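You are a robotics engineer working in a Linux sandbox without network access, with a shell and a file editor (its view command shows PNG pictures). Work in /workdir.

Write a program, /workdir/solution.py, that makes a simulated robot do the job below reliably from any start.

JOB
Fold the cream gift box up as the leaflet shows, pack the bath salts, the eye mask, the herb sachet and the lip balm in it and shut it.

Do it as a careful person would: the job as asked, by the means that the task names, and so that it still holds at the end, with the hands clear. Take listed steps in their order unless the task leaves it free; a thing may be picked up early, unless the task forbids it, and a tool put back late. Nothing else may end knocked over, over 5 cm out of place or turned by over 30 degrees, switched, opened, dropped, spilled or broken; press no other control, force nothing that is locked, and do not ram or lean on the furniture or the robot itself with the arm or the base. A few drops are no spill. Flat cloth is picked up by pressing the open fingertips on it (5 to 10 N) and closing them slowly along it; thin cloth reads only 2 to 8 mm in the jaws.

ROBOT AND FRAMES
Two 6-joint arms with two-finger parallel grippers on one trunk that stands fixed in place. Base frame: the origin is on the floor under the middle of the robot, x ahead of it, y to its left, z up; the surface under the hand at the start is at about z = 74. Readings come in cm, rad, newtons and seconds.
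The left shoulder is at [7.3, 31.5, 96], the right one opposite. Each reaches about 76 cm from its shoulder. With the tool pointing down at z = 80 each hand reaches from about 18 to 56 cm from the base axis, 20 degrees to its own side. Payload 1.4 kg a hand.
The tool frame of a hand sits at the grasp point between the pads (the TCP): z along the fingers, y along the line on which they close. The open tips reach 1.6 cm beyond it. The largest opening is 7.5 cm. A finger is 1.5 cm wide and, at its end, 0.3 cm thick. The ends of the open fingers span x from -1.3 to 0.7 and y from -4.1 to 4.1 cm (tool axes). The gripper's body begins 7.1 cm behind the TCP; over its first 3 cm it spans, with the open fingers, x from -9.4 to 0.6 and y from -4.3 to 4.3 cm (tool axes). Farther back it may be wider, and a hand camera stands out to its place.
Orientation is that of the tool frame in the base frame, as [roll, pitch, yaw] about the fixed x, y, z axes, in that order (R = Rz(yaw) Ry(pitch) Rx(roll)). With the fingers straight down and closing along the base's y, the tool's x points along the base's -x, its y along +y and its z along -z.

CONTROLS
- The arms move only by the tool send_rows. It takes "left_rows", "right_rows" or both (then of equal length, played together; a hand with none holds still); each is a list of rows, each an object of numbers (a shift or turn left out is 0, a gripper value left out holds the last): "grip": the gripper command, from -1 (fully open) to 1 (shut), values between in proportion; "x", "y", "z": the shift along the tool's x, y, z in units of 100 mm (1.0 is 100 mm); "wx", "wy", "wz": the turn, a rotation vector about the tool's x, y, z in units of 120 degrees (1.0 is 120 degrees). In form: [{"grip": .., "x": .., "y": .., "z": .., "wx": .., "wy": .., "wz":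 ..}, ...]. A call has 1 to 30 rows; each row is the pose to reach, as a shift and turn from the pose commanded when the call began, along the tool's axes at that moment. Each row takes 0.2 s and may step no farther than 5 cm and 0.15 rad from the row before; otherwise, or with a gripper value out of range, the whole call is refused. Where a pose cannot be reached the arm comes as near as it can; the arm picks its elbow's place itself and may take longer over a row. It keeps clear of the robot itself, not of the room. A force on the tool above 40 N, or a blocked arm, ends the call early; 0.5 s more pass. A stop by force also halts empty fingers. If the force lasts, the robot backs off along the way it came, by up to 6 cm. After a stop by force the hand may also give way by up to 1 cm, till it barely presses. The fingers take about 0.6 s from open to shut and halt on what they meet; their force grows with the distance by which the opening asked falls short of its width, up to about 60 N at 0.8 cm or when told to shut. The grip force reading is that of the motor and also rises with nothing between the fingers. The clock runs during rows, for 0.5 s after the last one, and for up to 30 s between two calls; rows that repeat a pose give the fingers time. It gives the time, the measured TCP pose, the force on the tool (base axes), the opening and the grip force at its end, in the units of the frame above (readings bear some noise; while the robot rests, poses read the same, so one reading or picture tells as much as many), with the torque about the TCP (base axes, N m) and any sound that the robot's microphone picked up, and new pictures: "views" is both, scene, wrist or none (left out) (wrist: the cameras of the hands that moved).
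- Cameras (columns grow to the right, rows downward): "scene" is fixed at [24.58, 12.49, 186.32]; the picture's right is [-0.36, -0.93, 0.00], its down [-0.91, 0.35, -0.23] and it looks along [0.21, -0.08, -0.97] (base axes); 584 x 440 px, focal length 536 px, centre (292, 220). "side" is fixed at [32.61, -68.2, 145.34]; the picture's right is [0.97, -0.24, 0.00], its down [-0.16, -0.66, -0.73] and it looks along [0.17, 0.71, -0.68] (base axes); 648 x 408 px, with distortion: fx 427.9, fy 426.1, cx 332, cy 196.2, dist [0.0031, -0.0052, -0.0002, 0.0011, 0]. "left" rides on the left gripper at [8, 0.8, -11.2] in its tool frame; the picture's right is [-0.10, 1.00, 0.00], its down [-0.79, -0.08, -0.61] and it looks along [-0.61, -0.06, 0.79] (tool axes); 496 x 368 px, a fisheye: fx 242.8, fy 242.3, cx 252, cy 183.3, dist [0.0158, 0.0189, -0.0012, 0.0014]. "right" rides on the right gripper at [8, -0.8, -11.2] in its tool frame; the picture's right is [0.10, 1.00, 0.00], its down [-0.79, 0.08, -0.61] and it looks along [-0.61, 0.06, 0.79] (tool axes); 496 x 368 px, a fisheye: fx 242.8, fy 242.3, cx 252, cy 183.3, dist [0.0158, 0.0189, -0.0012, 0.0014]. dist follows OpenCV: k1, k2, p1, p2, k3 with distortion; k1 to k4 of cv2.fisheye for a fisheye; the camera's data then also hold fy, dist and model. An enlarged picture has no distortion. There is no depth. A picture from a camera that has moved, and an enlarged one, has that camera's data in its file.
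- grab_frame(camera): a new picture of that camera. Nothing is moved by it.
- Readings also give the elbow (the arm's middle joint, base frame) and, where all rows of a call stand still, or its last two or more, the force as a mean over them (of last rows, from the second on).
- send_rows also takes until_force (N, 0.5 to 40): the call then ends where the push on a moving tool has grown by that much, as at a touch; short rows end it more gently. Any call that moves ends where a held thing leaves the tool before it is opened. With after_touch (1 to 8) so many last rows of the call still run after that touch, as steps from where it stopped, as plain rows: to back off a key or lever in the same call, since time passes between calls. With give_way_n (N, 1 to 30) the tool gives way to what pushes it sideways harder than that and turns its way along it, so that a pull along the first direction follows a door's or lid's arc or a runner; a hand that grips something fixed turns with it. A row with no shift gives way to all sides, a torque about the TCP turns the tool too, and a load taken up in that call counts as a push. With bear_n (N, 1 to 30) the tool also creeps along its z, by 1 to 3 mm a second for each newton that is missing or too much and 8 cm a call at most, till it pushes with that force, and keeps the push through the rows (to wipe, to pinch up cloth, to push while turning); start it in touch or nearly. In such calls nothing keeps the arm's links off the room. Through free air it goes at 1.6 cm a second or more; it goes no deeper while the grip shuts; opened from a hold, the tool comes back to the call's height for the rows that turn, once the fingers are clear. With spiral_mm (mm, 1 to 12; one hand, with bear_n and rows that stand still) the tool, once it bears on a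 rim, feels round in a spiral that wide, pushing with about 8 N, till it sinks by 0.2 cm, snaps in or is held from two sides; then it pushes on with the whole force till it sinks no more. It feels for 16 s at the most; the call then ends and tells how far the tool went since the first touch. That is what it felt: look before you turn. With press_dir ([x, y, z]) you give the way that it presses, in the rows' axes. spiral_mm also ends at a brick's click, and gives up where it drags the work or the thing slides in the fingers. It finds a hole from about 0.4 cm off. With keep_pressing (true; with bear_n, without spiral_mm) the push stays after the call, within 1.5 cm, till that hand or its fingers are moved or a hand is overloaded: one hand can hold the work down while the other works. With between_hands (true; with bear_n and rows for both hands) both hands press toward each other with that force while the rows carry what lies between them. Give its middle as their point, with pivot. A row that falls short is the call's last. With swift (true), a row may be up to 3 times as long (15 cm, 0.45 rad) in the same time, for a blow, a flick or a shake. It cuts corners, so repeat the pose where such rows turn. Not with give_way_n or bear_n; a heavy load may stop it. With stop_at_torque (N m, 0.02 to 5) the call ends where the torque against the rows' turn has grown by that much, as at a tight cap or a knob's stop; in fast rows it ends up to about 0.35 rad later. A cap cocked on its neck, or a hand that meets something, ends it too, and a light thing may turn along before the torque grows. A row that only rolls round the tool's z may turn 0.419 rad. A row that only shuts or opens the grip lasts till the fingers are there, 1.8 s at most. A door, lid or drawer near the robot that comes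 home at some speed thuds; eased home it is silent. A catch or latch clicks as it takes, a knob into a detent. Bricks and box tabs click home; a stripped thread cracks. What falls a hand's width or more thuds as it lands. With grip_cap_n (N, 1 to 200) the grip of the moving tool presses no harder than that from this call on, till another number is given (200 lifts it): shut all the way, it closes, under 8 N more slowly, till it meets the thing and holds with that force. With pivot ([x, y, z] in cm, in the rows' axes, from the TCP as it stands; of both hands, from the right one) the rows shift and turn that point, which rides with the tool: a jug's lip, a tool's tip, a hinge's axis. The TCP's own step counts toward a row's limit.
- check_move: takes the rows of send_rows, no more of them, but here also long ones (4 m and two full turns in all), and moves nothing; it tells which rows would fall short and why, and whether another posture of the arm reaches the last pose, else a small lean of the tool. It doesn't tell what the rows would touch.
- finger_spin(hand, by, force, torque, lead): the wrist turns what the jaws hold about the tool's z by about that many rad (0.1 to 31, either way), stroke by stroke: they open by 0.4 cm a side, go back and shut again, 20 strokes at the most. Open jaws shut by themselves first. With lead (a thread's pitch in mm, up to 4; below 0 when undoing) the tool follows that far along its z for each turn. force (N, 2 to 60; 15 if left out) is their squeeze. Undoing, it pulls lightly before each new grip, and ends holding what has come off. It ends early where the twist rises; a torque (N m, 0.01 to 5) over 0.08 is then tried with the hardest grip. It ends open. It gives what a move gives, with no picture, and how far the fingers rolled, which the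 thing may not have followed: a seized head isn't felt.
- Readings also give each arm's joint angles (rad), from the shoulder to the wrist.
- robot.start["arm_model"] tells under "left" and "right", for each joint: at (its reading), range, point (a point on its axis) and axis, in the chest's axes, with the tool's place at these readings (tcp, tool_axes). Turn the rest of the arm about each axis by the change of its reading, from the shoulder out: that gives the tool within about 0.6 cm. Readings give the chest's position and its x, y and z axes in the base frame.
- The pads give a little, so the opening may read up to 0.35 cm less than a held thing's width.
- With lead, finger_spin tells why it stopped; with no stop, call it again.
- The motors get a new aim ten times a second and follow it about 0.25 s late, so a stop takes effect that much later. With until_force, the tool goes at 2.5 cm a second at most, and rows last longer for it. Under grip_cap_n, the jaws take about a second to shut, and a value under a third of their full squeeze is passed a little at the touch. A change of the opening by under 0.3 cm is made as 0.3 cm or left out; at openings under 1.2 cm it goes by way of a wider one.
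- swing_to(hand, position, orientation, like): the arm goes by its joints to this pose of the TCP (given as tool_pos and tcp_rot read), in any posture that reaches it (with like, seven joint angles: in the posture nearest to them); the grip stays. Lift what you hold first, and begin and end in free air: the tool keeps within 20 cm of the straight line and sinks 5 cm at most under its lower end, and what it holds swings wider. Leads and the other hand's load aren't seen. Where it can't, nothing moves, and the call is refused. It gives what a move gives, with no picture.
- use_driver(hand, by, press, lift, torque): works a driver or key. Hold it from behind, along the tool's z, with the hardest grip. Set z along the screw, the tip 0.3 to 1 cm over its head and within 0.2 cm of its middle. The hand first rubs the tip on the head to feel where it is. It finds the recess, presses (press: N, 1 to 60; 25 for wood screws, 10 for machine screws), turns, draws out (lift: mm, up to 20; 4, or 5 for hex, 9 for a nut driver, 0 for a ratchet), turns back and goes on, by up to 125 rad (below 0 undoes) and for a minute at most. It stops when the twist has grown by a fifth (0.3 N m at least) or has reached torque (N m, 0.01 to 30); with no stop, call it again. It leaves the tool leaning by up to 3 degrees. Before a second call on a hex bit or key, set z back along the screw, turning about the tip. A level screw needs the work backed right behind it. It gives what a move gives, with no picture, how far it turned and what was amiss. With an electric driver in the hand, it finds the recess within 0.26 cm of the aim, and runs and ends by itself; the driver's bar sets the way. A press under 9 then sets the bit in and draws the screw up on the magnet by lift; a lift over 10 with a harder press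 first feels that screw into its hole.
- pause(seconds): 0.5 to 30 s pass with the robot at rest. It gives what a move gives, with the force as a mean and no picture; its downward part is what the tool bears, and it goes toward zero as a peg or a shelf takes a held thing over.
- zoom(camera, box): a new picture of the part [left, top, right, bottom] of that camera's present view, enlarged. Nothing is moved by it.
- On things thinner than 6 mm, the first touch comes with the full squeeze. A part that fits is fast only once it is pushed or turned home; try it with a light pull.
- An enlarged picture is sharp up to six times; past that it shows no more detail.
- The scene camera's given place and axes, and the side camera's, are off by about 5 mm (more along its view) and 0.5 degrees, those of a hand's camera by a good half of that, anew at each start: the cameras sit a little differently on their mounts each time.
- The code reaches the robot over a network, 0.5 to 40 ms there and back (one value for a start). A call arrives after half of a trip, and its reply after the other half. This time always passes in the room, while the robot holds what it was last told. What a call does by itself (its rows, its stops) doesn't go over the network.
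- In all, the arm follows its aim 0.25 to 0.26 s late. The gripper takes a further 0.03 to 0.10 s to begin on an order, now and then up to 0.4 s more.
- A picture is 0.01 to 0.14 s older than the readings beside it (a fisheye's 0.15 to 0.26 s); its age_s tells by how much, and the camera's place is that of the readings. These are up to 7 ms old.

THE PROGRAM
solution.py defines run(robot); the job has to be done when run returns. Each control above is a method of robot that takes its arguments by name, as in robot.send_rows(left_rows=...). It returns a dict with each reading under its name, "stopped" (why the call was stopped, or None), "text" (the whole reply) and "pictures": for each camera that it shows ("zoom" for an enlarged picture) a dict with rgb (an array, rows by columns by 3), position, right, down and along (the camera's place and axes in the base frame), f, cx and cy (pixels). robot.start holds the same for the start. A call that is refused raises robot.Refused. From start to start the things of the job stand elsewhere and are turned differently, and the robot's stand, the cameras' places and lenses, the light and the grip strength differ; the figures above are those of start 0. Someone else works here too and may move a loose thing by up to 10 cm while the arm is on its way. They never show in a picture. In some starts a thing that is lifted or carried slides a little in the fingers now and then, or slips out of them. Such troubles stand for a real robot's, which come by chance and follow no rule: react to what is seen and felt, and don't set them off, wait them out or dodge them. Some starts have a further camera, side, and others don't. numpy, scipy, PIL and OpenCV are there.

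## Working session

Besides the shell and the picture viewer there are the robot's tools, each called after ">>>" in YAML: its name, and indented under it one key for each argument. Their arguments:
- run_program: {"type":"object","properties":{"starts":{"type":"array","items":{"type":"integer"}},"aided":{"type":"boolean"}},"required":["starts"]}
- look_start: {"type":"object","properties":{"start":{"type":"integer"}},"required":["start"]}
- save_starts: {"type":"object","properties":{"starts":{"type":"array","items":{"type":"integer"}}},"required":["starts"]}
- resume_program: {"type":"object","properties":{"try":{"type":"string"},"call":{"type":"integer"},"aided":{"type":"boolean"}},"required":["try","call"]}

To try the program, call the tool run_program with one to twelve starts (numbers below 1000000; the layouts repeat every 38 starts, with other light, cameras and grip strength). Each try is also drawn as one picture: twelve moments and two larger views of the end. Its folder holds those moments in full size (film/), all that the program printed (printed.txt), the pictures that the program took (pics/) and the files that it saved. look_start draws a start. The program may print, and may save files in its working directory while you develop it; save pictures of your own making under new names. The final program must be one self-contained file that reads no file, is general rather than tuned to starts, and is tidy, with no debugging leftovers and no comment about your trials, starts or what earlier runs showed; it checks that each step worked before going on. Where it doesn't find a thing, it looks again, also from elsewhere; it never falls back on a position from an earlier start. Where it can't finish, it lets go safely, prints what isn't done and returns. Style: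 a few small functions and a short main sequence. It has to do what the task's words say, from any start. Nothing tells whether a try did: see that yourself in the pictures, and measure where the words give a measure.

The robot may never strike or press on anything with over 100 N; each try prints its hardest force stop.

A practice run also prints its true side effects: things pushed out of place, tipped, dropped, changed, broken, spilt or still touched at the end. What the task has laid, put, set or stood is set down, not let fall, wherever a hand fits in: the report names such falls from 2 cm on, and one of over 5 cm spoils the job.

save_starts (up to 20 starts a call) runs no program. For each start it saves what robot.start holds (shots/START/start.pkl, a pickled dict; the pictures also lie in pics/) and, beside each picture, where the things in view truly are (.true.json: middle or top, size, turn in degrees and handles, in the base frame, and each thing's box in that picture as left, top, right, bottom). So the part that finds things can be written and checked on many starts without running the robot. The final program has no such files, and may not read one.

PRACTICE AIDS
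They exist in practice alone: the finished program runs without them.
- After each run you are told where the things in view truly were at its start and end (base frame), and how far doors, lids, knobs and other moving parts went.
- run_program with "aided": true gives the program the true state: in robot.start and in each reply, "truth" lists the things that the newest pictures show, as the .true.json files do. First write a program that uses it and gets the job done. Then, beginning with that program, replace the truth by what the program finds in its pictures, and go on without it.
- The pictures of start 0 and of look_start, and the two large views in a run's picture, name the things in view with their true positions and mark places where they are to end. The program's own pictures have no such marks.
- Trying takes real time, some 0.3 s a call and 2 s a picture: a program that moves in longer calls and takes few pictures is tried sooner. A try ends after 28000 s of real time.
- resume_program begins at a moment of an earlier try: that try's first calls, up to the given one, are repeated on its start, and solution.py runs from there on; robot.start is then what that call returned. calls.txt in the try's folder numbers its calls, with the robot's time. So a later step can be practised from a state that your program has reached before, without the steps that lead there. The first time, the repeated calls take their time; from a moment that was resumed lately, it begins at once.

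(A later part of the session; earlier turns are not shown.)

```bash
cd /workdir && cat src/fold.py
```

```text
# ---------------------------------------------------------------- folding by pushing

Flap = namedtuple("Flap", "shares out end spots force")
FLAPS = {   # how a bend is shared among its creases, the way out, its free end, places along that, the push against it (N)
    "side+": Flap({"side+": 1.0}, np.array([1, 0, 0]), 13.5, (-3, 0, 3), 11.0),
    "side-": Flap({"side-": 1.0}, np.array([-1, 0, 0]), 13.5, (-3, 0, 3), 11.0),
    "front": Flap({"front": 0.62, "top": 0.2, "inner": 0.18}, np.array([0, -1, 0]), 18.08, (0,), 5.0),
}
# Where the box is best placed for each part of the work: x, y and its turn.
FOR_WALLS, FOR_WINGS, FOR_LID = (37, -12, 175), (42, -9, 140), (38, -10, 165)
FOR_PACKING, FOR_SHUTTING = (35, -4, 160), (38, -10, 180)
OVERHANG_FROM = 27  # with the table's edge so far off, the near side can stick out over it
TAPER = 14.0        # degrees between a finger's back and the tool's axis
OVERBEND = 140      # a little past the most that a crease bends; only so it stays near a right angle
HEEL = np.array([-10.4, 0, -7.9])      # the corner of the gripper's body, from the fingertips
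ATTEMPTS = 9
SIDES, BACK_EARS = ("side+", "side-"), ("back ear+", "back ear-")
WALL_SPOTS = (0, -1, 3)     # where a side wall is held; nearer the front, a finger would unlatch the inner wall
LATCHED = {"front": 90, "top": 77, "inner": 102, "front ear+": 90, "front ear-": 90, "side+": 88.5, "side-": 88.5}
UNLATCHED = {"front": 52, "top": 40, "inner": 72}
CREEP = 4.0         # seconds for which a bend is held


def stages(*stops, by):
    """Evenly spaced rows of numbers through the stops; none changes by more than `by` at a time."""
    rows = [np.array(stops[0], float)]
    for a, b in zip(stops, stops[1:]):
        rows += list(np.linspace(a, b, int(np.abs(np.subtract(b, a)).max() / by) + 2)[1:])
    return rows


def crease_moment(angle, rest):
    """N cm that a crease takes at an angle, coming from the one at which it rests."""
    return 0.55 * np.clip(angle - rest, 0, 0.36 * angle + 6.4)


def flap_step(flap, option, now, angles, roll, depth, squeeze=0.0):
    """Shut fingers, rolled inward, with their back on a flap's free end and their tips `depth` past it."""
    spot, camera, pitch = option
    along, last = cross(flap.out, UP), list(flap.shares)[-1]
    panel = folded(angles)[last]
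    axes = panel[:3, :3] @ np.column_stack([along, flap.out, UP])
    R = turn(along, roll) @ turn(flap.out, pitch) @ frame(-UP, camera * along)
    down = turn(along, roll + TAPER) @ -UP
    past = down if down @ axes[:, 2] < 0 else -axes[:, 1]
    tip = carry(panel, flap.end * flap.out + spot * along) + depth * past + 0.2 * turn(along, roll) @ flap.out
    return Step(rigid(R, tip), 0.0, angles, axes, crease_moment(angles[last], now[last]) / 4.0, squeeze)


def bend(flap, angles):
    return sum(angles[name] for name in flap.shares)


def bent(flap, now, total):
    """A flap's angles when it is bent on from the present ones to that total."""
    return {name: now[name] + share * (total - bend(flap, now)) for name, share in flap.shares.items()}


def end_height(flap, angles):
    return carry(folded(angles)[list(flap.shares)[-1]], flap.end * flap.out)[2]


def prise_steps(flap, option, now):
    """A flap that lies flat rises by friction on its edge, so long as the finger's back overhangs it."""
    rows = stages((0, 0), (22, 15), (35, 18), by=3.3)
    return [flap_step(flap, option, now, bent(flap, now, a), roll, 0, flap.force) for a, roll in rows]


def side_steps(flap, option, now, depth):
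    start = bend(flap, now)
    squeeze = np.interp(start, (15, 35), (8.0, 2.0))
    rows = stages((start, -10, depth, squeeze), (max(45, start + 5), -10, depth, 0.75 * squeeze), by=7)[:-1]
    rows += stages(rows.pop(), (max(75, start + 8), 0, 1.3, 2.0), (90, 0, 1.6, 0.0), (OVERBEND, 0, 1.4, 0.0), by=12)
    steps = [flap_step(flap, option, now, bent(flap, now, a), *more) for a, *more in rows]
    return steps + [steps[-1]._replace(load=steps[-1].load + 2)]


def front_steps(flap, option, now, depth):
    first = np.clip(end_height(flap, now) - 1.0, depth, 2.4)
    rows = stages((now["front"], 1, -12, first, 4.0), (max(48, now["front"] + 5), 6, -12, (first + depth) / 2, 2.0), (84, 8, -15, 1.3, 0.0), by=10)
    return [flap_step(flap, option, now, dict(front=front, top=top, inner=top), *more) for front, top, *more in rows]


def roll_steps(flap, option, now, depth):
    """One of the open fingers leads the inner wall high over the ears and tucks it in; the other stands the front wall up and backs it."""
    start, steps = min(bend(flap, now), 150), []
    stops = ((start, now["front"], 2, 2.0, np.interp(start, (105, 150), (-15, -58)), 4.8),
             (150, min(72, now["front"] + max(134 - start, 0)), 3, 1.8, -58, 4.8), (153, 74, 3, 1.8, -57, 3.9),
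             (162, 85, 3, 1.8, -47, 3.9), (174, 86, 4, 1.6, -35, 3.9), (197, 85, 8, 1.6, -15, 3.9), (236, 85, 30, 1.6, 0, 3.9))
    for a, front, top, depth, roll, width in stages(*stops, by=12):
        step = flap_step(flap, option, now, dict(front=front, top=top, inner=a - front - top), roll, depth)
        step = step._replace(pose=shifted(step.pose, turn(cross(flap.out, UP), roll) @ flap.out * width / 2), width=width)
        if a > 178:
            steps.append(step._replace(axes=-np.eye(3), load=np.interp(a, (160, 200, 230), (2, 6, 8))))
        else:
            steps.append(step._replace(axes=turn([-1, 0, 0], front) @ np.diag([-1, -1, 1]), load=min((front - now["front"]) / 18, 3.0),
                                       squeeze=np.interp(a, (160, 175), (0.3, 1.8))))
    R, x = steps[-1].pose[:3, :3], steps[-1].pose[0, 3]
    return steps + [Step(rigid(R, [x, -7.45, z - (R @ HEEL)[2]]), 1.05, LATCHED) for z in (5.15, 10.0)]


def flap_options(flap):
    return [((pitch / 25) ** 2 + abs(spot) / 40, (spot, camera, pitch))
            for spot, camera, pitch in product(flap.spots, (1, -1), (0, -12, 12, -24, 24, -33, 33))]


def engage(work, arm, step):
    """Brings the fingertips to a flap's end, by way of the table if they belong on it. Returns how far off they read."""
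    out = work.turned(unit(cross(UP, step.axes[:, 0])))
    travel(work, arm, shifted(work.belief.box @ step.pose, 1.2 * out + 1.2 * UP), step.width)
    aim(work, arm)
    start, down = work.belief.box @ step.pose, np.zeros(3)
    if step.pose[2, 3] > 0.3 or work.on_table(step.pose[:3, 3]) < 0:
        arm.move(shifted(start, 1.0 * out), pace=0.5)
        arm.settle(0.2)
    else:
        down = -4 * UP
        arm.move(shifted(start, 0.9 * out - 0.2 * UP), pace=0.3, push=down / 2)
        start[2, 3] = arm.pose[2, 3]
    if step.squeeze > 5:
        arm.move(start, pace=0.25, push=-5 * out + down)
        arm.follow([arm.wanted] * 4, push=-step.squeeze * out + down)
    work.note(arm, step, arm.pose[:3, 3] - (work.belief.box @ step.pose)[:3, 3])
    return np.clip(arm.pose[:3, 3] - (work.belief.box @ step.pose)[:3, 3], -0.7, 0.7) * (step.squeeze > 5)


def prise(work, arm, steps):
    """Tells whether the flap came up; the gap that it then leaves is too small to be seen."""
    lifted = sweep(work, arm, steps[1:], engage(work, arm, steps[0]))
    if lifted:
        work.robot.pause(seconds=CREEP)
    arm.shift(2.0 * work.turned(unit(cross(UP, steps[0].axes[:, 0]))), pace=0.5)
    return lifted


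def push_over(work, arm, steps, back):
    """Pushes a flap along the steps, holds it there, and goes back with it till it has sprung back."""
    offset = engage(work, arm, steps[0])
    if sweep(work, arm, steps[1:], offset):
        work.robot.pause(seconds=CREEP)
        arm.move(*[shifted(work.belief.box @ step.pose, offset) for step in back], pace=1.2)
    arm.move(at_height(arm.goal, max(TABLE + 6.5, arm.goal[2, 3] + 2.5)), pace=1.5)


def raise_side(work, arm, steps):
    work.expected = dict.fromkeys(steps[0].angles, 81)
    back = [step for step in steps[::-1] if sum(step.angles.values()) > 60]
    push_over(work, arm, steps, back + [back[-1]._replace(pose=shifted(back[-1].pose, -back[-1].axes[:, 2]))])


def raise_front(work, arm, steps):
    work.expected = {"front": 45}
    push_over(work, arm, steps, [steps[-1]._replace(pose=shifted(steps[-1].pose, [0, -5, 0]))])


def latch(work, arm, pose):
    """The gripper's body presses on the wall's top while the jaws knead the inner wall, till both tabs have clicked."""
    heel = wrench(-UP, work.turned(0.8 * pose[:3, :3] @ HEEL))
    arm.move(work.belief.box @ pose, pace=0.12, push=10 * heel, width=(arm.width, 1.05), hold=2)
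    work.expected = dict(UNLATCHED)
    for force, width in product((14, 20, 20, 22, 23, 24, 25, 26, 27, 28, 29), (0.6, 1.6)):
        if arm.clicks < 2 and np.linalg.norm(arm.lack) < 2:
            aside = work.turned([0, 1, 0])
            arm.shift(-(arm.lack @ aside) * aside * (width > 1 and force < 23), push=force * heel, width=width, hold=4)
            work.note(arm, Step(pose, 0, LATCHED), arm.force)


def front_stands(work):
    return work.belief.angles["front"] > 75


def roll_over(work, arm, steps):
    """The tabs are in if both have clicked, or if the wall stood by itself before and still does."""
    stood, arm.clicks = front_stands(work), 0
    work.expected = {"front": 48, "top": 0.7 * work.belief.angles["top"], "inner": 70}
    if sweep(work, arm, steps[1:-2], engage(work, arm, steps[0]), stuck=1.9):
        latch(work, arm, steps[-2].pose)
    arm.follow([arm.wanted] * 4, width=max(3.0, arm.width))
    arm.move(work.belief.box @ steps[-1].pose, width=(arm.width, 6.8))
    if arm.clicks < 2:
        inspect(work)
    if arm.clicks >= 2 or stood and front_stands(work):
        work.expected = {}
        for name, angle in LATCHED.items():
            work.belief.assume(name, angle, 0.2)


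def fold_flap(work, name, make_steps, perform, least, start=None, may_prise=False, ways=None, also=()):
    """Folds a flap up from the table, with the other hand pressing the floor down, till it stays bent by the least angle.
    start() opens a gap under it."""
    flap, failed = FLAPS[name], []
    spots = [(cross([*spot, 0], flap.out)[2] ** 2 / 8 + (spot @ flap.out[:2] - 2) ** 2 / 60, spot) for spot in FLOOR]

    def gap(option):
        """The room under the flap's end; a fingertip can't stand on the table close to its edge."""
        height, behind = end_height(flap, work.belief.angles), work.on_table(flap.end * flap.out + option[0] * cross(flap.out, UP))
        return 1.3 if behind < -2.0 else min(height, 1.3) if behind > 2.0 or height > 0.8 else -1.0

    @lru_cache(None)
    def keys(option, room):
        now = work.belief.angles
        steps = make_steps(flap, option, now if room > 0.3 else bent(flap, now, 10), max(room, 0.8))
        first = steps[0] if room > 0.3 else prise_steps(flap, option, now)[0]
        lifted = [] if room > 0.3 else prise_steps(flap, option, now)[-1:]
        return steps[-1:] + steps[-3::-3] + [first, first._replace(pose=shifted(first.pose, 1.2 * (flap.out + UP)))] + lifted

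    def plan():
        options = [(cost + failed.count(option), option) for cost, option in ways or flap_options(flap) if gap(option) > (-1 if may_prise else 0.3)]
        return share_out(work, options, lambda option: keys(option, gap(option)), (*flap.shares, *also), partial(choose_pin, spots))

    for attempt in range(ATTEMPTS):
        if bend(flap, work.belief.angles) > least - attempt:
            return
        if start:
            start()
        keys.cache_clear()
        arm, option, pin = with_room(work, FOR_WALLS, plan)
        pin_down(work, arm.partner, pin)
        brace(work, 0.5 * flap.force * flap.out)
        if gap(option) > 0.3:
            perform(work, arm, make_steps(flap, option, work.belief.angles, gap(option)))
            look(work, arm)
        elif prise(work, arm, prise_steps(flap, option, work.belief.angles)):
            work.belief.assume(name, 9.0, 0.2)
            continue
        failed.append(option)
        if work.belief.angles[name] < 22:
            work.belief.assume(name, 0.0, 0.2)
    raise Trouble(f"the {name} doesn't stay up")


def rolled(roll, pitch, camera):
    return turn([1, 0, 0], roll) @ turn([0, 1, 0], pitch) @ frame(-UP, [camera, 0, 0])


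def nudge_steps(name, now, option):
    """Shut fingers come down behind a back ear, push it inward, and rise again."""
    point = [np.sign(PANELS[name][3][0][0]) * 11.8, 11.2, -0.3]
    return [Step(rigid(rolled(*option), carry(folded({**now, name: angle})[name], point) + up * UP), 0.0, {name: max(angle, now[name])})
            for angle, up in ((50, 3.0), (50, 0.2), (75, 0), (92, 0), (106, 0), (84, 0), (78, 3.0))]


def square_ears(work):
    """Nudges the back ears inward unless they are seen to stand square; one that sticks out blocks the back wall."""
    options = [(((roll + 10) / 25) ** 2 + (pitch / 30) ** 2, (roll, pitch, camera))
               for roll, pitch, camera in product((-10, 5, -25), (0, 15, -15, 30, -30), (1, -1))]
    if work.belief.angles["back"] > 30:
        return
    let_go(work)
    withdraw(work)
    work.expected = dict.fromkeys(BACK_EARS, 74)
    look(work)
    for name in BACK_EARS:
        if work.belief.angles[name] < 78 or work.caution:
            cost, arm, option, _ = share_out(work, options, partial(nudge_steps, name, work.belief.angles), (name,), None)
            if cost < UNFIT:
                steps = nudge_steps(name, work.belief.angles, option)
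                travel(work, arm, work.belief.box @ steps[0].pose, 0)
                aim(work, arm)
                arm.move(*[work.belief.box @ step.pose for step in steps], pace=0.6)
                work.belief.assume(name, 82, 3.0)
                work.belief.doubt("box", [0.7, 0.7, 0, 0.04])
                locate(work, [box_view(work), hand_view(work, arm)])


# ---------------------------------------------------------------- folding by gripping and turning

def grip_step(name, angles, middle, approach, camera, width=0.0):
    """Jaws on a panel's two faces: they come along `approach` and are centred on a point of the blank."""
    R = frame(approach, camera * cross(UP, approach))
    return Step(folded(angles)[name] @ rigid(R, np.array([*middle, CARD / 2]) + R @ [0.9, 0, 1.3]), width, angles)


def wall_hold(name, angle, spot, slant, camera):
    s = PANELS[name][2][0]
    return grip_step(name, {name: angle}, (s * 11.8, spot), turn(UP, slant) @ [-s, 0, 0], camera)


def drawn_back(step):
    return step._replace(pose=step.pose @ rigid(np.eye(3), -3.8 * UP), width=max(step.width, 2.5))


def twist_steps(name, now, middle, approach, camera, early, *stops, lifts=(0, 0, 0)):
    """Open jaws come over a panel, turned `early` degrees ahead of it, shut, take it through the stops and leave it.
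    lifts: the upward force (N) at each stop."""
    start = {key: now[key] for key in stops[-1]}
    over = grip_step(name, start, middle, approach, camera, 3.0 + early / 10)
    ahead = grip_step(name, {**start, name: start[name] + early}, middle, approach, camera)
    pad = rigid(np.eye(3), [-0.9, 0, -1.3])
    over = over._replace(pose=rigid(ahead.pose[:3, :3], (over.pose @ pad)[:3, 3]) @ inverse(pad))
    rows = stages(*[[lift, *(stop[key] for key in start)] for lift, stop in zip((0, *lifts), (ahead.angles, *stops))], by=7)
    steps = [grip_step(name, dict(zip(start, row)), middle, approach, camera)._replace(load=lift) for lift, *row in rows]
    return [drawn_back(over), over, *steps, drawn_back(steps[-1])]


def rest_after(angle):
    return 0.64 * (angle - 12)


def peaks(steps, names):
    """The steps at which these creases are bent most."""
    return sorted({int(np.argmax([step.angles[name] for step in steps])) for name in names})


def twist(work, arm, names, steps):
    """Plays such steps, and waits where a crease is bent most."""
    travel(work, arm, work.belief.box @ steps[0].pose, steps[0].width)
    aim(work, arm)
    work.expected = steps[0].angles
    poses, reached = [work.belief.box @ step.pose for step in steps], 2
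    arm.move(poses[0])
    arm.settle(0.2)
    arm.move(poses[1], pace=1.2)
    arm.move(poses[2], pace=0.5, width=(steps[1].width, 0), hold=3)
    work.note(arm, steps[2], np.zeros(3))
    for peak in peaks(steps, names):
        arm.move(*poses[reached + 1:peak + 1], pace=2.0, push=steps[peak].load * UP)
        work.robot.pause(seconds=CREEP)
        work.note(arm, steps[peak], np.zeros(3))
        reached = peak
    work.expected = {**steps[-1].angles, **{name: 0.9 * rest_after(max(step.angles[name] for step in steps)) for name in names}}
    if steps[0].base == "floor":
        arm.move(*poses[reached + 1:-1], pace=2.0)
    else:
        arm.move(*poses[reached + 1:-2], pace=2.0)
        ways = [work.turned(turn(UP, by) @ [*PANELS[steps[0].base][2], 0.2]) * far for far, by in product((2.5, 1.0), (0, -40, 40, -80, 80))]
        let_go(work, ways, [arm_balls(arm.hand, joints_for(arm.hand, pose), steps[-1].width) for pose in poses[-2:]])
        arm.move(poses[-2], pace=1.0)
    arm.grip(steps[-1].width, hold=1)
    arm.move(poses[-1], pace=1.5)


def fold_by_twist(work, names, options, make_steps, touching, spots, liked, least, sagging=()):
    """Bends creases till the first stays at the least angle. spots: where the other hand may press the card down."""
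    @lru_cache(None)
    def keys(option):
        steps = make_steps(work.belief.angles, *option)
        return [steps[k] for k in (*peaks(steps, names), 0, 1, -1, *range(4, max(peaks(steps, names)) - 1, 3))]

    for attempt in range(5):
        if work.belief.angles[names[0]] > least - 2 * attempt:
            return
        keys.cache_clear()
        arm, option, pin = with_room(work, liked, lambda: share_out(work, options, keys, touching, spots and partial(choose_pin, spots)))
        pin_down(work, arm.partner, pin) if spots else stand_back(work, arm.partner)
        twist(work, arm, names, make_steps(work.belief.angles, *option))
        work.expected.update(sagging)
        look(work, arm, away=True)
    raise Trouble(f"the {names[0]} doesn't stay folded")


def fold_ear(work, name):
    side, (s, e) = PANELS[name][0], np.sign(PANELS[name][3][0])

    def make_steps(now, camera, early, slant, end):
        return twist_steps(name, now, (s * 12.0, e * 11.1), turn(UP, slant) @ [-s, 0, 0], camera, early,
                           {side: 87, name: now[name] + early + 10}, {side: 87, name: end}, {side: 84, name: rest_after(end) + 4})

    options = [((early / 35) ** 2 + (slant / 20) ** 2 + (155 - end) / 10, (camera, early, slant, end)) for camera, early, slant, end
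               in product((1, -1), (0, 15, 30, 42), (0, -10, 10, -20, 20), (155, 145, 115))
               if rest_after(end) > work.belief.angles[name] + 5]
    spots = [(0.0, spot) for spot in [*product((-4, 0, 4), (-4, 4)), (0, 0), *product((-4, 0, 4), (-15.5, 17, 23))]]
    fold_by_twist(work, [name], options, make_steps, (name, side), spots, FOR_WALLS, 79)


def crease_front(work):
    """Turns the inner wall over while the front wall leans out; a mere push would bend the front wall too far."""
    def make_steps(now, camera, spot, slant, front, end):
        return twist_steps("inner", now, (spot, -16.7), turn(UP, slant) @ [0, 1, 0], camera, 10,
                           {"front": front, "top": 10, "inner": end}, {"front": 42, "top": 2, "inner": rest_after(end)}, lifts=(-5, 0))

    options = [((slant / 30) ** 2 + abs(spot) / 20 + (118 - end) / 12 + (35 - front) / 30, (camera, spot, slant, front, end))
               for camera, spot, slant, front, end in product((1, -1), (0, -2, 2), (0, -15, 15, -30, 30), (35, 22, 12), (118, 110, 100))]
    fold_by_twist(work, ["inner"], options, make_steps, ("inner", "top"), None, FOR_WALLS, 50)


def raise_back(work):
    """Lifts the lid by its far end, which starts its crease, and then pulls the back wall upright."""
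    def make_steps(now, camera, early, spot, slant):
        return twist_steps("flap", now, (spot, 30.6), turn(UP, slant) @ [0, -1, 0], camera, early, {"back": 22, "lid": 66, "flap": 12},
                           {"back": 88, "lid": 10, "flap": 0}, {"back": 42, "lid": 24, "flap": 10}, lifts=(0, 8, 0))

    options = [(((early - 30) / 25) ** 2 + (slant / 30) ** 2 + abs(spot) / 20, (camera, early, spot, slant))
               for camera, early, spot, slant in product((1, -1), (0, 20, 30, 42), (0, -3, 3), (0, -15, 15, -30, 30))]
    spots = [((5 - spot[1]) / 8, spot) for spot in FLOOR]
    fold_by_twist(work, ["back", "lid"], options, make_steps, ("flap", "lid"), spots, FOR_LID, 30)


def fold_wing(work, name):
    """A wing passes inside the side wall only if it stands square. The tuck flap gives way to the hand."""
    s = np.sign(PANELS[name][2][0])

    def make_steps(now, early, slant):
        held = {"back": now["back"], "lid": now["lid"]}
        return twist_steps(name, now, (s * 11.8, 25.1), turn(UP, -s * slant) @ [0, -1, 0], -s, early,
                           {**held, "flap": -30, name: 155}, {**held, "flap": 0, name: 92})

    options = [((early / 35) ** 2 + ((slant - 26) / 15) ** 2, (early, slant)) for early, slant in product((0, 15, 30, 42), (20, 27, 38))]
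    fold_by_twist(work, [name], options, make_steps, (name, "lid", "flap"), ON_FLOOR, FOR_WINGS, 83)


def fold_tuck(work):
    """The flap is left with some spring; that is what holds the lid shut."""
    def make_steps(now, camera, early, spot, slant, back):
        return twist_steps("flap", now, (spot, 30.6), turn(UP, slant) @ [0, -1, 0], camera, early,
                           {"back": back, "lid": back - 18, "flap": 115}, {"back": back + 14, "lid": back, "flap": rest_after(115)})

    options = [((early / 35) ** 2 + (slant / 30) ** 2 + abs(spot) / 20 + (25 - back) / 5, (camera, early, spot, slant, back))
               for camera, early, spot, slant, back in product((1, -1), (0, 25), (0, -3, 3), (0, -15, 15, -30, 30), (25, 20, 15))]
    fold_by_twist(work, ["flap"], options, make_steps, ("flap", "lid"), ON_FLOOR, FOR_LID, 48, {"back": 14, "lid": 26})


def tip_floor(work, name, walls):
    """Starts a wall's crease: one hand presses that wall down, the other lifts the floor by a side that is up."""
    at, out = (np.array([*v, 0.0]) for v in PANELS[name][1:3])

    def make_steps(now, wall, spot, slant, camera, end):
        hold = wall_hold(wall, now[wall], spot, slant, camera)
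        steps = [hold._replace(pose=inverse(folded({name: a})[name]) @ hold.pose, angles={wall: now[wall], name: a}, base=name)
                 for a, in stages((0,), (end,), (rest_after(end),), by=5)]
        return [drawn_back(steps[0]._replace(width=3.5)), steps[0]._replace(width=3.5), *steps, steps[0], drawn_back(steps[0])]

    options = [(abs(spot) / 10 + (slant / 30) ** 2 + (42 - end) / 10, (wall, spot, slant, camera, end))
               for wall, spot, slant, camera, end in product(walls, WALL_SPOTS, (0, -15, 15, -30, 30), (1, -1), (42, 33))]
    spots = [(abs(along) / 10, (at + 2 * out + along * cross(UP, out))[:2]) for along in (-5, -2.5, 0, 2.5, 5)]
    fold_by_twist(work, [name], options, make_steps, (name, *walls), spots, FOR_WALLS, 9)


# ---------------------------------------------------------------- the leaflet's steps

def fold_sides(work):
    far, near = SIDES if work.turned([1, 0, 0])[0] > 0 else SIDES[::-1]
    fold_flap(work, far, side_steps, raise_side, 74, may_prise=True)
    if work.edge > OVERHANG_FROM:
        with suppress(NoRoom):
            return fold_flap(work, near, side_steps, raise_side, 74)
    fold_flap(work, near, side_steps, raise_side, 74, partial(tip_floor, work, near, [far]))


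def fold_ears(work):
    for name in ("back ear+", "back ear-", "front ear-", "front ear+"):
        fold_ear(work, name)


def fold_front(work):
    fold_flap(work, "front", front_steps, raise_front, 38, partial(tip_floor, work, "front", SIDES))


def roll_front(work):
    """The back wall's crease is started before the tabs go in, as tipping the floor could shake them loose."""
    ways = [(cost + 0.5 * (camera > 0), (spot * camera, camera, -pitch * camera)) for (cost, pitch), spot, camera in product(((0, 25), (1, 20)), (5, 4, 6.3), (1, -1))]
    crease_front(work)
    with suppress(NoRoom):
        tip_floor(work, "back", SIDES)
    fold_flap(work, "front", roll_steps, roll_over, 262, ways=ways, also=("front ear+", "front ear-"))


def fold_back(work):
    if work.belief.angles["back"] < 6:
        tip_floor(work, "back", SIDES)
    square_ears(work)
    raise_back(work)


def fold_lid(work):
    fold_wing(work, "wing+")
    fold_wing(work, "wing-")
    fold_tuck(work)


def check_front(work):
    """Rolls the front wall over again if its tabs have come out."""
    if bend(FLAPS["front"], work.belief.angles) < 245:
        work.expected = {"front": 70}
        inspect(work)
    if not front_stands(work):
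        work.expected = dict(UNLATCHED)
        inspect(work)
        roll_front(work)
```

```bash
cd /workdir && sed -n 425,537p runs/136_start2035/calls.txt | awk '{printf "%s:%s %s | ", $1,$2,$4} END{print ""}'; ls runs/136_start2035/pics | tail -100 | tr '\n' ' '; cat tools/sheet.py; cat src/watch.py
```

```text
425:749.1 send_rows | 426:750.2 send_rows | 427:751.3 send_rows | 428:752.5 send_rows | 429:753.6 send_rows | 430:754.7 send_rows | 431:755.4 send_rows | 432:756.9 send_rows | 433:758.0 send_rows | 434:759.2 send_rows | 435:760.8 send_rows | 436:761.5 send_rows | 437:763.0 send_rows | 438:763.7 send_rows | 439:764.6 send_rows | 440:765.5 send_rows | 441:766.5 send_rows | 442:767.4 send_rows | 443:768.1 send_rows | 444:772.1 send_rows | 445:773.2 send_rows | 446:774.3 send_rows | 447:775.2 send_rows | 448:776.0 send_rows | 449:777.5 send_rows | 450:779.0 send_rows | 451:780.3 send_rows | 452:781.2 send_rows | 453:781.2 grab_frame | 454:781.2 zoom | 455:782.8 send_rows | 456:783.5 send_rows | 457:784.8 send_rows | 458:785.6 swing_to | 459:786.7 send_rows | 460:788.0 send_rows | 461:788.7 swing_to | 462:793.2 send_rows | 463:797.5 send_rows | 464:797.5 zoom | 465:803.8 send_rows | 466:803.8 zoom | 467:803.8 grab_frame | 468:809.1 send_rows | 469:809.1 zoom | 470:809.2 grab_frame | 471:813.4 send_rows | 472:814.1 swing_to | 473:815.2 send_rows | 474:816.5 send_rows | 475:817.2 swing_to | 476:822.2 send_rows | 477:826.5 send_rows | 478:826.5 zoom | 479:831.2 send_rows | 480:831.2 grab_frame | 481:831.2 zoom | 482:836.1 send_rows | 483:836.1 zoom | 484:836.3 zoom | 485:842.6 send_rows | 486:842.6 zoom | 487:842.6 grab_frame | 488:848.0 send_rows | 489:848.0 zoom | 490:848.0 grab_frame | 491:851.2 send_rows | 492:851.9 swing_to | 493:853.1 send_rows | 494:854.4 send_rows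 | 495:855.1 swing_to | 496:859.9 send_rows | 497:863.4 send_rows | 498:863.4 zoom | 499:868.1 send_rows | 500:868.1 grab_frame | 501:868.1 zoom | 502:872.9 send_rows | 503:872.9 zoom | 504:873.1 zoom | 505:879.2 send_rows | 506:879.2 zoom | 507:879.2 grab_frame | 508:884.3 send_rows | 509:884.4 zoom | 510:884.4 grab_frame | 511:887.8 send_rows | 512:888.5 swing_to | 513:889.6 send_rows | 514:890.9 send_rows | 515:891.7 swing_to | 516:896.4 send_rows | 517:900.0 send_rows | 518:900.0 zoom | 519:904.6 send_rows | 520:904.6 grab_frame | 521:904.6 zoom | 522:909.4 send_rows | 523:909.4 zoom | 524:909.6 zoom | 525:915.6 send_rows | 526:915.6 zoom | 527:915.7 grab_frame | 528:920.8 send_rows | 529:920.8 zoom | 530:920.9 grab_frame | 531:924.3 send_rows | 532:925.0 swing_to | 533:926.1 send_rows | 534:927.5 send_rows | 535:928.2 swing_to | 536:933.5 send_rows | 537:937.2 send_rows | 
420_zoom.json 420_zoom.png 422_zoom.json 422_zoom.png 423_right.json 423_right.png 432_right.json 432_right.png 433_zoom.json 433_zoom.png 437_zoom.json 437_zoom.png 438_left.json 438_left.png 443_zoom.json 443_zoom.png 444_right.json 444_right.png 456_right.json 456_right.png 457_zoom.json 457_zoom.png 459_zoom.json 459_zoom.png 463_zoom.json 463_zoom.png 464_right.json 464_right.png 470_zoom.json 470_zoom.png 471_left.json 471_left.png 502_left.json 502_left.png 503_zoom.json 503_zoom.png 513_zoom.json 513_zoom.png 515_zoom.json 515_zoom.png 516_left.json 516_left.png 518_zoom.json 518_zoom.png 519_left.json 519_left.png 528_zoom.json 528_zoom.png 530_left.json 530_left.png 531_zoom.json 531_zoom.png 533_zoom.json 533_zoom.png 534_zoom.json 534_zoom.png 536_zoom.json 536_zoom.png 537_left.json 537_left.png 539_zoom.json 539_zoom.png 540_left.json 540_left.png 549_zoom.json 549_zoom.png 551_left.json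 551_left.png 552_zoom.json 552_zoom.png 554_zoom.json 554_zoom.png 555_zoom.json 555_zoom.png 557_zoom.json 557_zoom.png 558_left.json 558_left.png 560_zoom.json 560_zoom.png 561_left.json 561_left.png 569_zoom.json 569_zoom.png 571_left.json 571_left.png 572_zoom.json 572_zoom.png 575_zoom.json 575_zoom.png 576_zoom.json 576_zoom.png 578_zoom.json 578_zoom.png 579_left.json 579_left.png 581_zoom.json 581_zoom.png 582_left.json 582_left.png """sheet.py RUN START FROM TO [kind] [cols]"""
import sys,glob,cv2,numpy as np
d=glob.glob('/workdir/runs/%03d_start%s'%(int(sys.argv[1]),sys.argv[2]))[0]; a,b=map(int,sys.argv[3:5]); kind=sys.argv[5] if sys.argv[5:] else ''
cols=int(sys.argv[6]) if sys.argv[6:] else 5; W=1500//cols
num=lambda p:int(p.split('/')[-1].split('_')[0])
T=[]
for p in sorted(glob.glob(d+'/pics/*%s*.png'%kind),key=num):
    if a<=num(p)<=b:
        im=cv2.imread(p)
        if 'zoom' in p: H,w=im.shape[:2]; im=im[H//8:-H//8,w//8:-w//8]
        im=cv2.resize(im,(W,W*3//4),interpolation=cv2.INTER_AREA); cv2.putText(im,p.split('/')[-1][:-4],(4,16),0,.5,(0,255,255),1); T.append(im)
while len(T)%cols: T.append(T[0]*0)
cv2.imwrite('/tmp/m.png',np.vstack([np.hstack(T[i:i+cols]) for i in range(0,len(T),cols)]))


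# ---------------------------------------------------------------- keeping track by the cameras

STANCES = (((0, 0, 14), 140, 15, 160, OPEN), ((4, 2, 7), 120, 35, 120, 0), ((-5, 2, 7), 70, 20, 70, 0))


def seen(work, pic, arm=None):
    blockers = np.vstack([arm_balls(each.hand, each.q + work.belief[each.hand], each.width) for each in work.arms])
    return View(work.belief, pic, arm, blockers, work.tints.get(arm and arm.hand, 0.0), work.edge)


def hand_view(work, arm):
    work.belief.stray(arm.hand)
    return seen(work, work.robot.grab_frame(camera=arm.hand)["pictures"][arm.hand], arm)


def box_view(work):
    """The scene camera's picture, enlarged round the box."""
    pic, points = work.scene, carry(work.belief.box, work.card())
    middle, size = (points.min(0) + points.max(0)) / 2, 2 * np.array([pic["cx"], pic["cy"]])
    part = size * min(1.0, (np.ptp(points, axis=0).max() / 2 + 26) * pic["f"] / np.linalg.norm(middle - pic["position"]) / size[1])
    corner = np.clip(pixels(pic, carry(inverse(camera_pose(pic)), middle)) - part / 2, 0, size - part)
    return seen(work, work.robot.zoom(camera="scene", box=[int(v) for v in (*corner, *(corner + part))])["pictures"]["zoom"])


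def locate(work, views, least=0.0):
    """Fits the box to pictures, and searches the first one if it isn't where it was. Returns how far it has moved;
    that is infinite if it isn't found, or less than the least share of its outline is."""
    belief = work.belief
    belief.doubt("box", [0.2, 0.2, 0, 0.015])
    (x, y, _, yaw), was, before = belief["box"], belief.box, (belief.x.copy(), belief.P.copy())
    views = [view for view in views if len(outlines(view)[0]) > 15] or views
    shares = [fit_box(view) for view in views]
    for enough, near, turns in ((0.85, np.arange(-3, 4), (-6, 0, 6)), (0.65, np.arange(-12, 13, 2), range(-30, 31, 10))):
        if np.mean(shares) < enough:
            so_far, (belief.x, belief.P) = (shares, belief.x, belief.P), map(np.copy, before)
            belief.assume("box", find_box(views[0], x + near, y + near, np.degrees(yaw) + turns), [1.0, 1.0, 0.05, 0.06])
            shares = [fit_box(view) for view in views]
            if np.mean(shares) < np.mean(so_far[0]) + 0.1:
                shares, belief.x, belief.P = so_far
    return np.dot(apart(was, belief.box), (1, 12)) if shares[0] > 0.3 and np.mean(shares) > least else np.inf


def aim(work, arm):
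    """Corrects where a hand is taken to be beside the box, by a picture from where it stands."""
    if locate(work, [box_view(work), hand_view(work, arm)], 0.53) > 2.5:
        raise Trouble("the box isn't as it was left")


def read_box(work, views):
    """Tells whether the box is found. The front wall's top is too narrow to be read."""
    work.belief.doubt("creases", [0.8 * (name != "top") for name in CREASES])
    for name, angle in work.expected.items():
        work.belief.assume(name, angle, 0.2 if name == "top" else 10.0)
    moved = locate(work, views)
    doubtful = {"front" if name == "top" else name for name, support in zip(CREASES, sum(view.support for view in views)) if support < -10}
    amiss = {name: work.belief.angles[name] for name in doubtful}
    likely = {name: angle for name, angle in {**(amiss if moved < np.inf else {}), **work.expected}.items() if name != "top"}
    if likely:
        read_creases(work.belief, views, likely)
        moved = locate(work, views)
    return moved < np.inf


def look(work, arm=None, away=False):
    """Finds where the box is, and how far the creases that were worked on, or are amiss, have come.
    The arm's camera helps; then that arm may go away, out of the scene camera's view."""
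    views = [hand_view(work, arm)] if arm else []
    if away:
        read_box(work, [box_view(work), *views])
        park(work, arm)
    if not read_box(work, [box_view(work), *views]):
        raise Trouble("the box isn't where it was")
    work.expected = {}


def hover(work, arm, spot, towards, tilt, camera, width):
    """Brings a hand over the box, or as near to that as it can come."""
    def cost(pose, budget):
        panels = work.panels({})
        return awkward(work, arm.hand, joints_for(arm.hand, pose), OPEN, panels)[0] + 3 * closeness(hand_balls(pose, OPEN), panels, WIDE_GAP)

    side = SIDE[arm.hand]
    places = np.linspace(work.belief["box"][:3] + np.multiply(spot, [1, side, 1]), [29, side * 28, TABLE + 15], 13)
    pose, _ = cheapest([(k / 3 + up / 6, rigid(lean(side * towards, tilt, side * camera), place + up * UP))
                        for (k, place), up in product(enumerate(places), (0, 5, 10))], cost)
    travel(work, arm, pose, width)


def inspect(work):
    """A look with both hands out of the way, helped by the camera of the one that gets over the box best."""
    withdraw(work)
    if not read_box(work, [box_view(work)]):
        seek_box(work, table_views(work))
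    lid_up = work.belief.angles["back"] + work.belief.angles["lid"] > 30
    arm = max(work.arms, key=lambda arm: SIDE[arm.hand] * carry(work.belief.box, [0, -25 * lid_up, 0])[1])
    with suppress(Trouble):
        hover(work, arm, *STANCES[0])
        look(work, arm, away=True)


def calibrate(work, arm):
    """Three pictures of the flat blank tell the joints' offsets and the hand camera's place."""
    for stance in STANCES:
        hover(work, arm, *stance)
        work.robot.pause(seconds=0.5)
        view = hand_view(work, arm)
        fit_fingertips(view)
        locate(work, [box_view(work), view])
    park(work, arm)


def table_views(work):
    """Pictures of the table: the scene camera's, then the hands' from one place after another."""
    withdraw(work)
    yield seen(work, work.robot.grab_frame(camera="scene")["pictures"]["scene"])
    for arm, (x, y, camera) in product(work.arms, ((33, 22, 180), (40, 30, 135), (30, 0, 150))):
        with suppress(Trouble):
            travel(work, arm, rigid(lean(180, 10, SIDE[arm.hand] * camera), [x, SIDE[arm.hand] * y, TABLE + 20]), OPEN)
        yield hand_view(work, arm)


def seek_box(work, views):
    belief = work.belief
    for view in views:
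        before = belief.x.copy(), belief.P.copy()
        belief.assume("box", find_box(view, work.edge + np.arange(3, 40, 3), range(-45, 25, 3), range(0, 360, 15)), SPREAD["box"])
        if fit_box(view) > 0.5:
            return
        belief.x, belief.P = before
    raise Trouble("the box isn't to be found")


def see_gifts(work, view, names):
    """Notes the places of these gifts, and returns those that the picture doesn't show."""
    found = {name: find_gift(view, name, work.ground) for name in names}
    work.gifts.update({name: place for name, place in found.items() if place is not None})
    return [name for name in names if found[name] is None]


def seek_gifts(work, names):
    for view in table_views(work):
        names = see_gifts(work, view, names)
        if not names:
            return
    raise Trouble(f"the {names[0]} isn't to be found")


def see_gift(work, view, name):
    """Brings a gift's place up to date, and tells how far off it was."""
    was, place = work.gifts[name], find_gift(view, name, work.ground)
    if place is None:
        seek_gifts(work, [name])
        return np.inf
    work.gifts[name] = np.array([*place[:3], was[3] + (place[3] - was[3] + np.pi / 2) % np.pi - np.pi / 2])
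    return np.linalg.norm((work.gifts[name] - was) * [1, 1, 1, 3])


def survey(work):
    """Finds the table's edge and colour, the leaflet and the blank in the pictures from the start."""
    pictures = work.robot.start["pictures"]
    work.scene = pictures["scene"]
    work.edge = table_edge(seen(work, work.scene))
    for arm in (None, *work.arms):
        work.tints[arm and arm.hand] = table_tint(seen(work, pictures[arm.hand if arm else "scene"], arm), work.edge)
    view = seen(work, work.scene)
    work.things = find_leaflet(view, work.edge)
    seek_box(work, chain([view], table_views(work)))


def get_ready(work):
    for arm in work.arms:
        park(work, arm)
    for arm in work.arms:
        calibrate(work, arm)
    seek_gifts(work, list(GIFTS))
    row = np.array(list(work.gifts.values()))[:, :2]
    along = np.linalg.svd(row - row.mean(0))[2][0]
    work.board = placed([*row.mean(0), TABLE, np.arctan2(-along[0], along[1])])
    balls = carry(work.board, plane(np.linspace(-4.5, 4.5, 4), np.linspace(-13, 13, 11), BOARD[2]).reshape(-1, 3))
    work.things = np.vstack([work.things, np.pad(balls, ((0, 0), (0, 1)), constant_values=2.0)])
```

```bash
cd /workdir && python3 tools/sheet.py 136 2035 456 555 '' 5
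```

```text
(no output)
```

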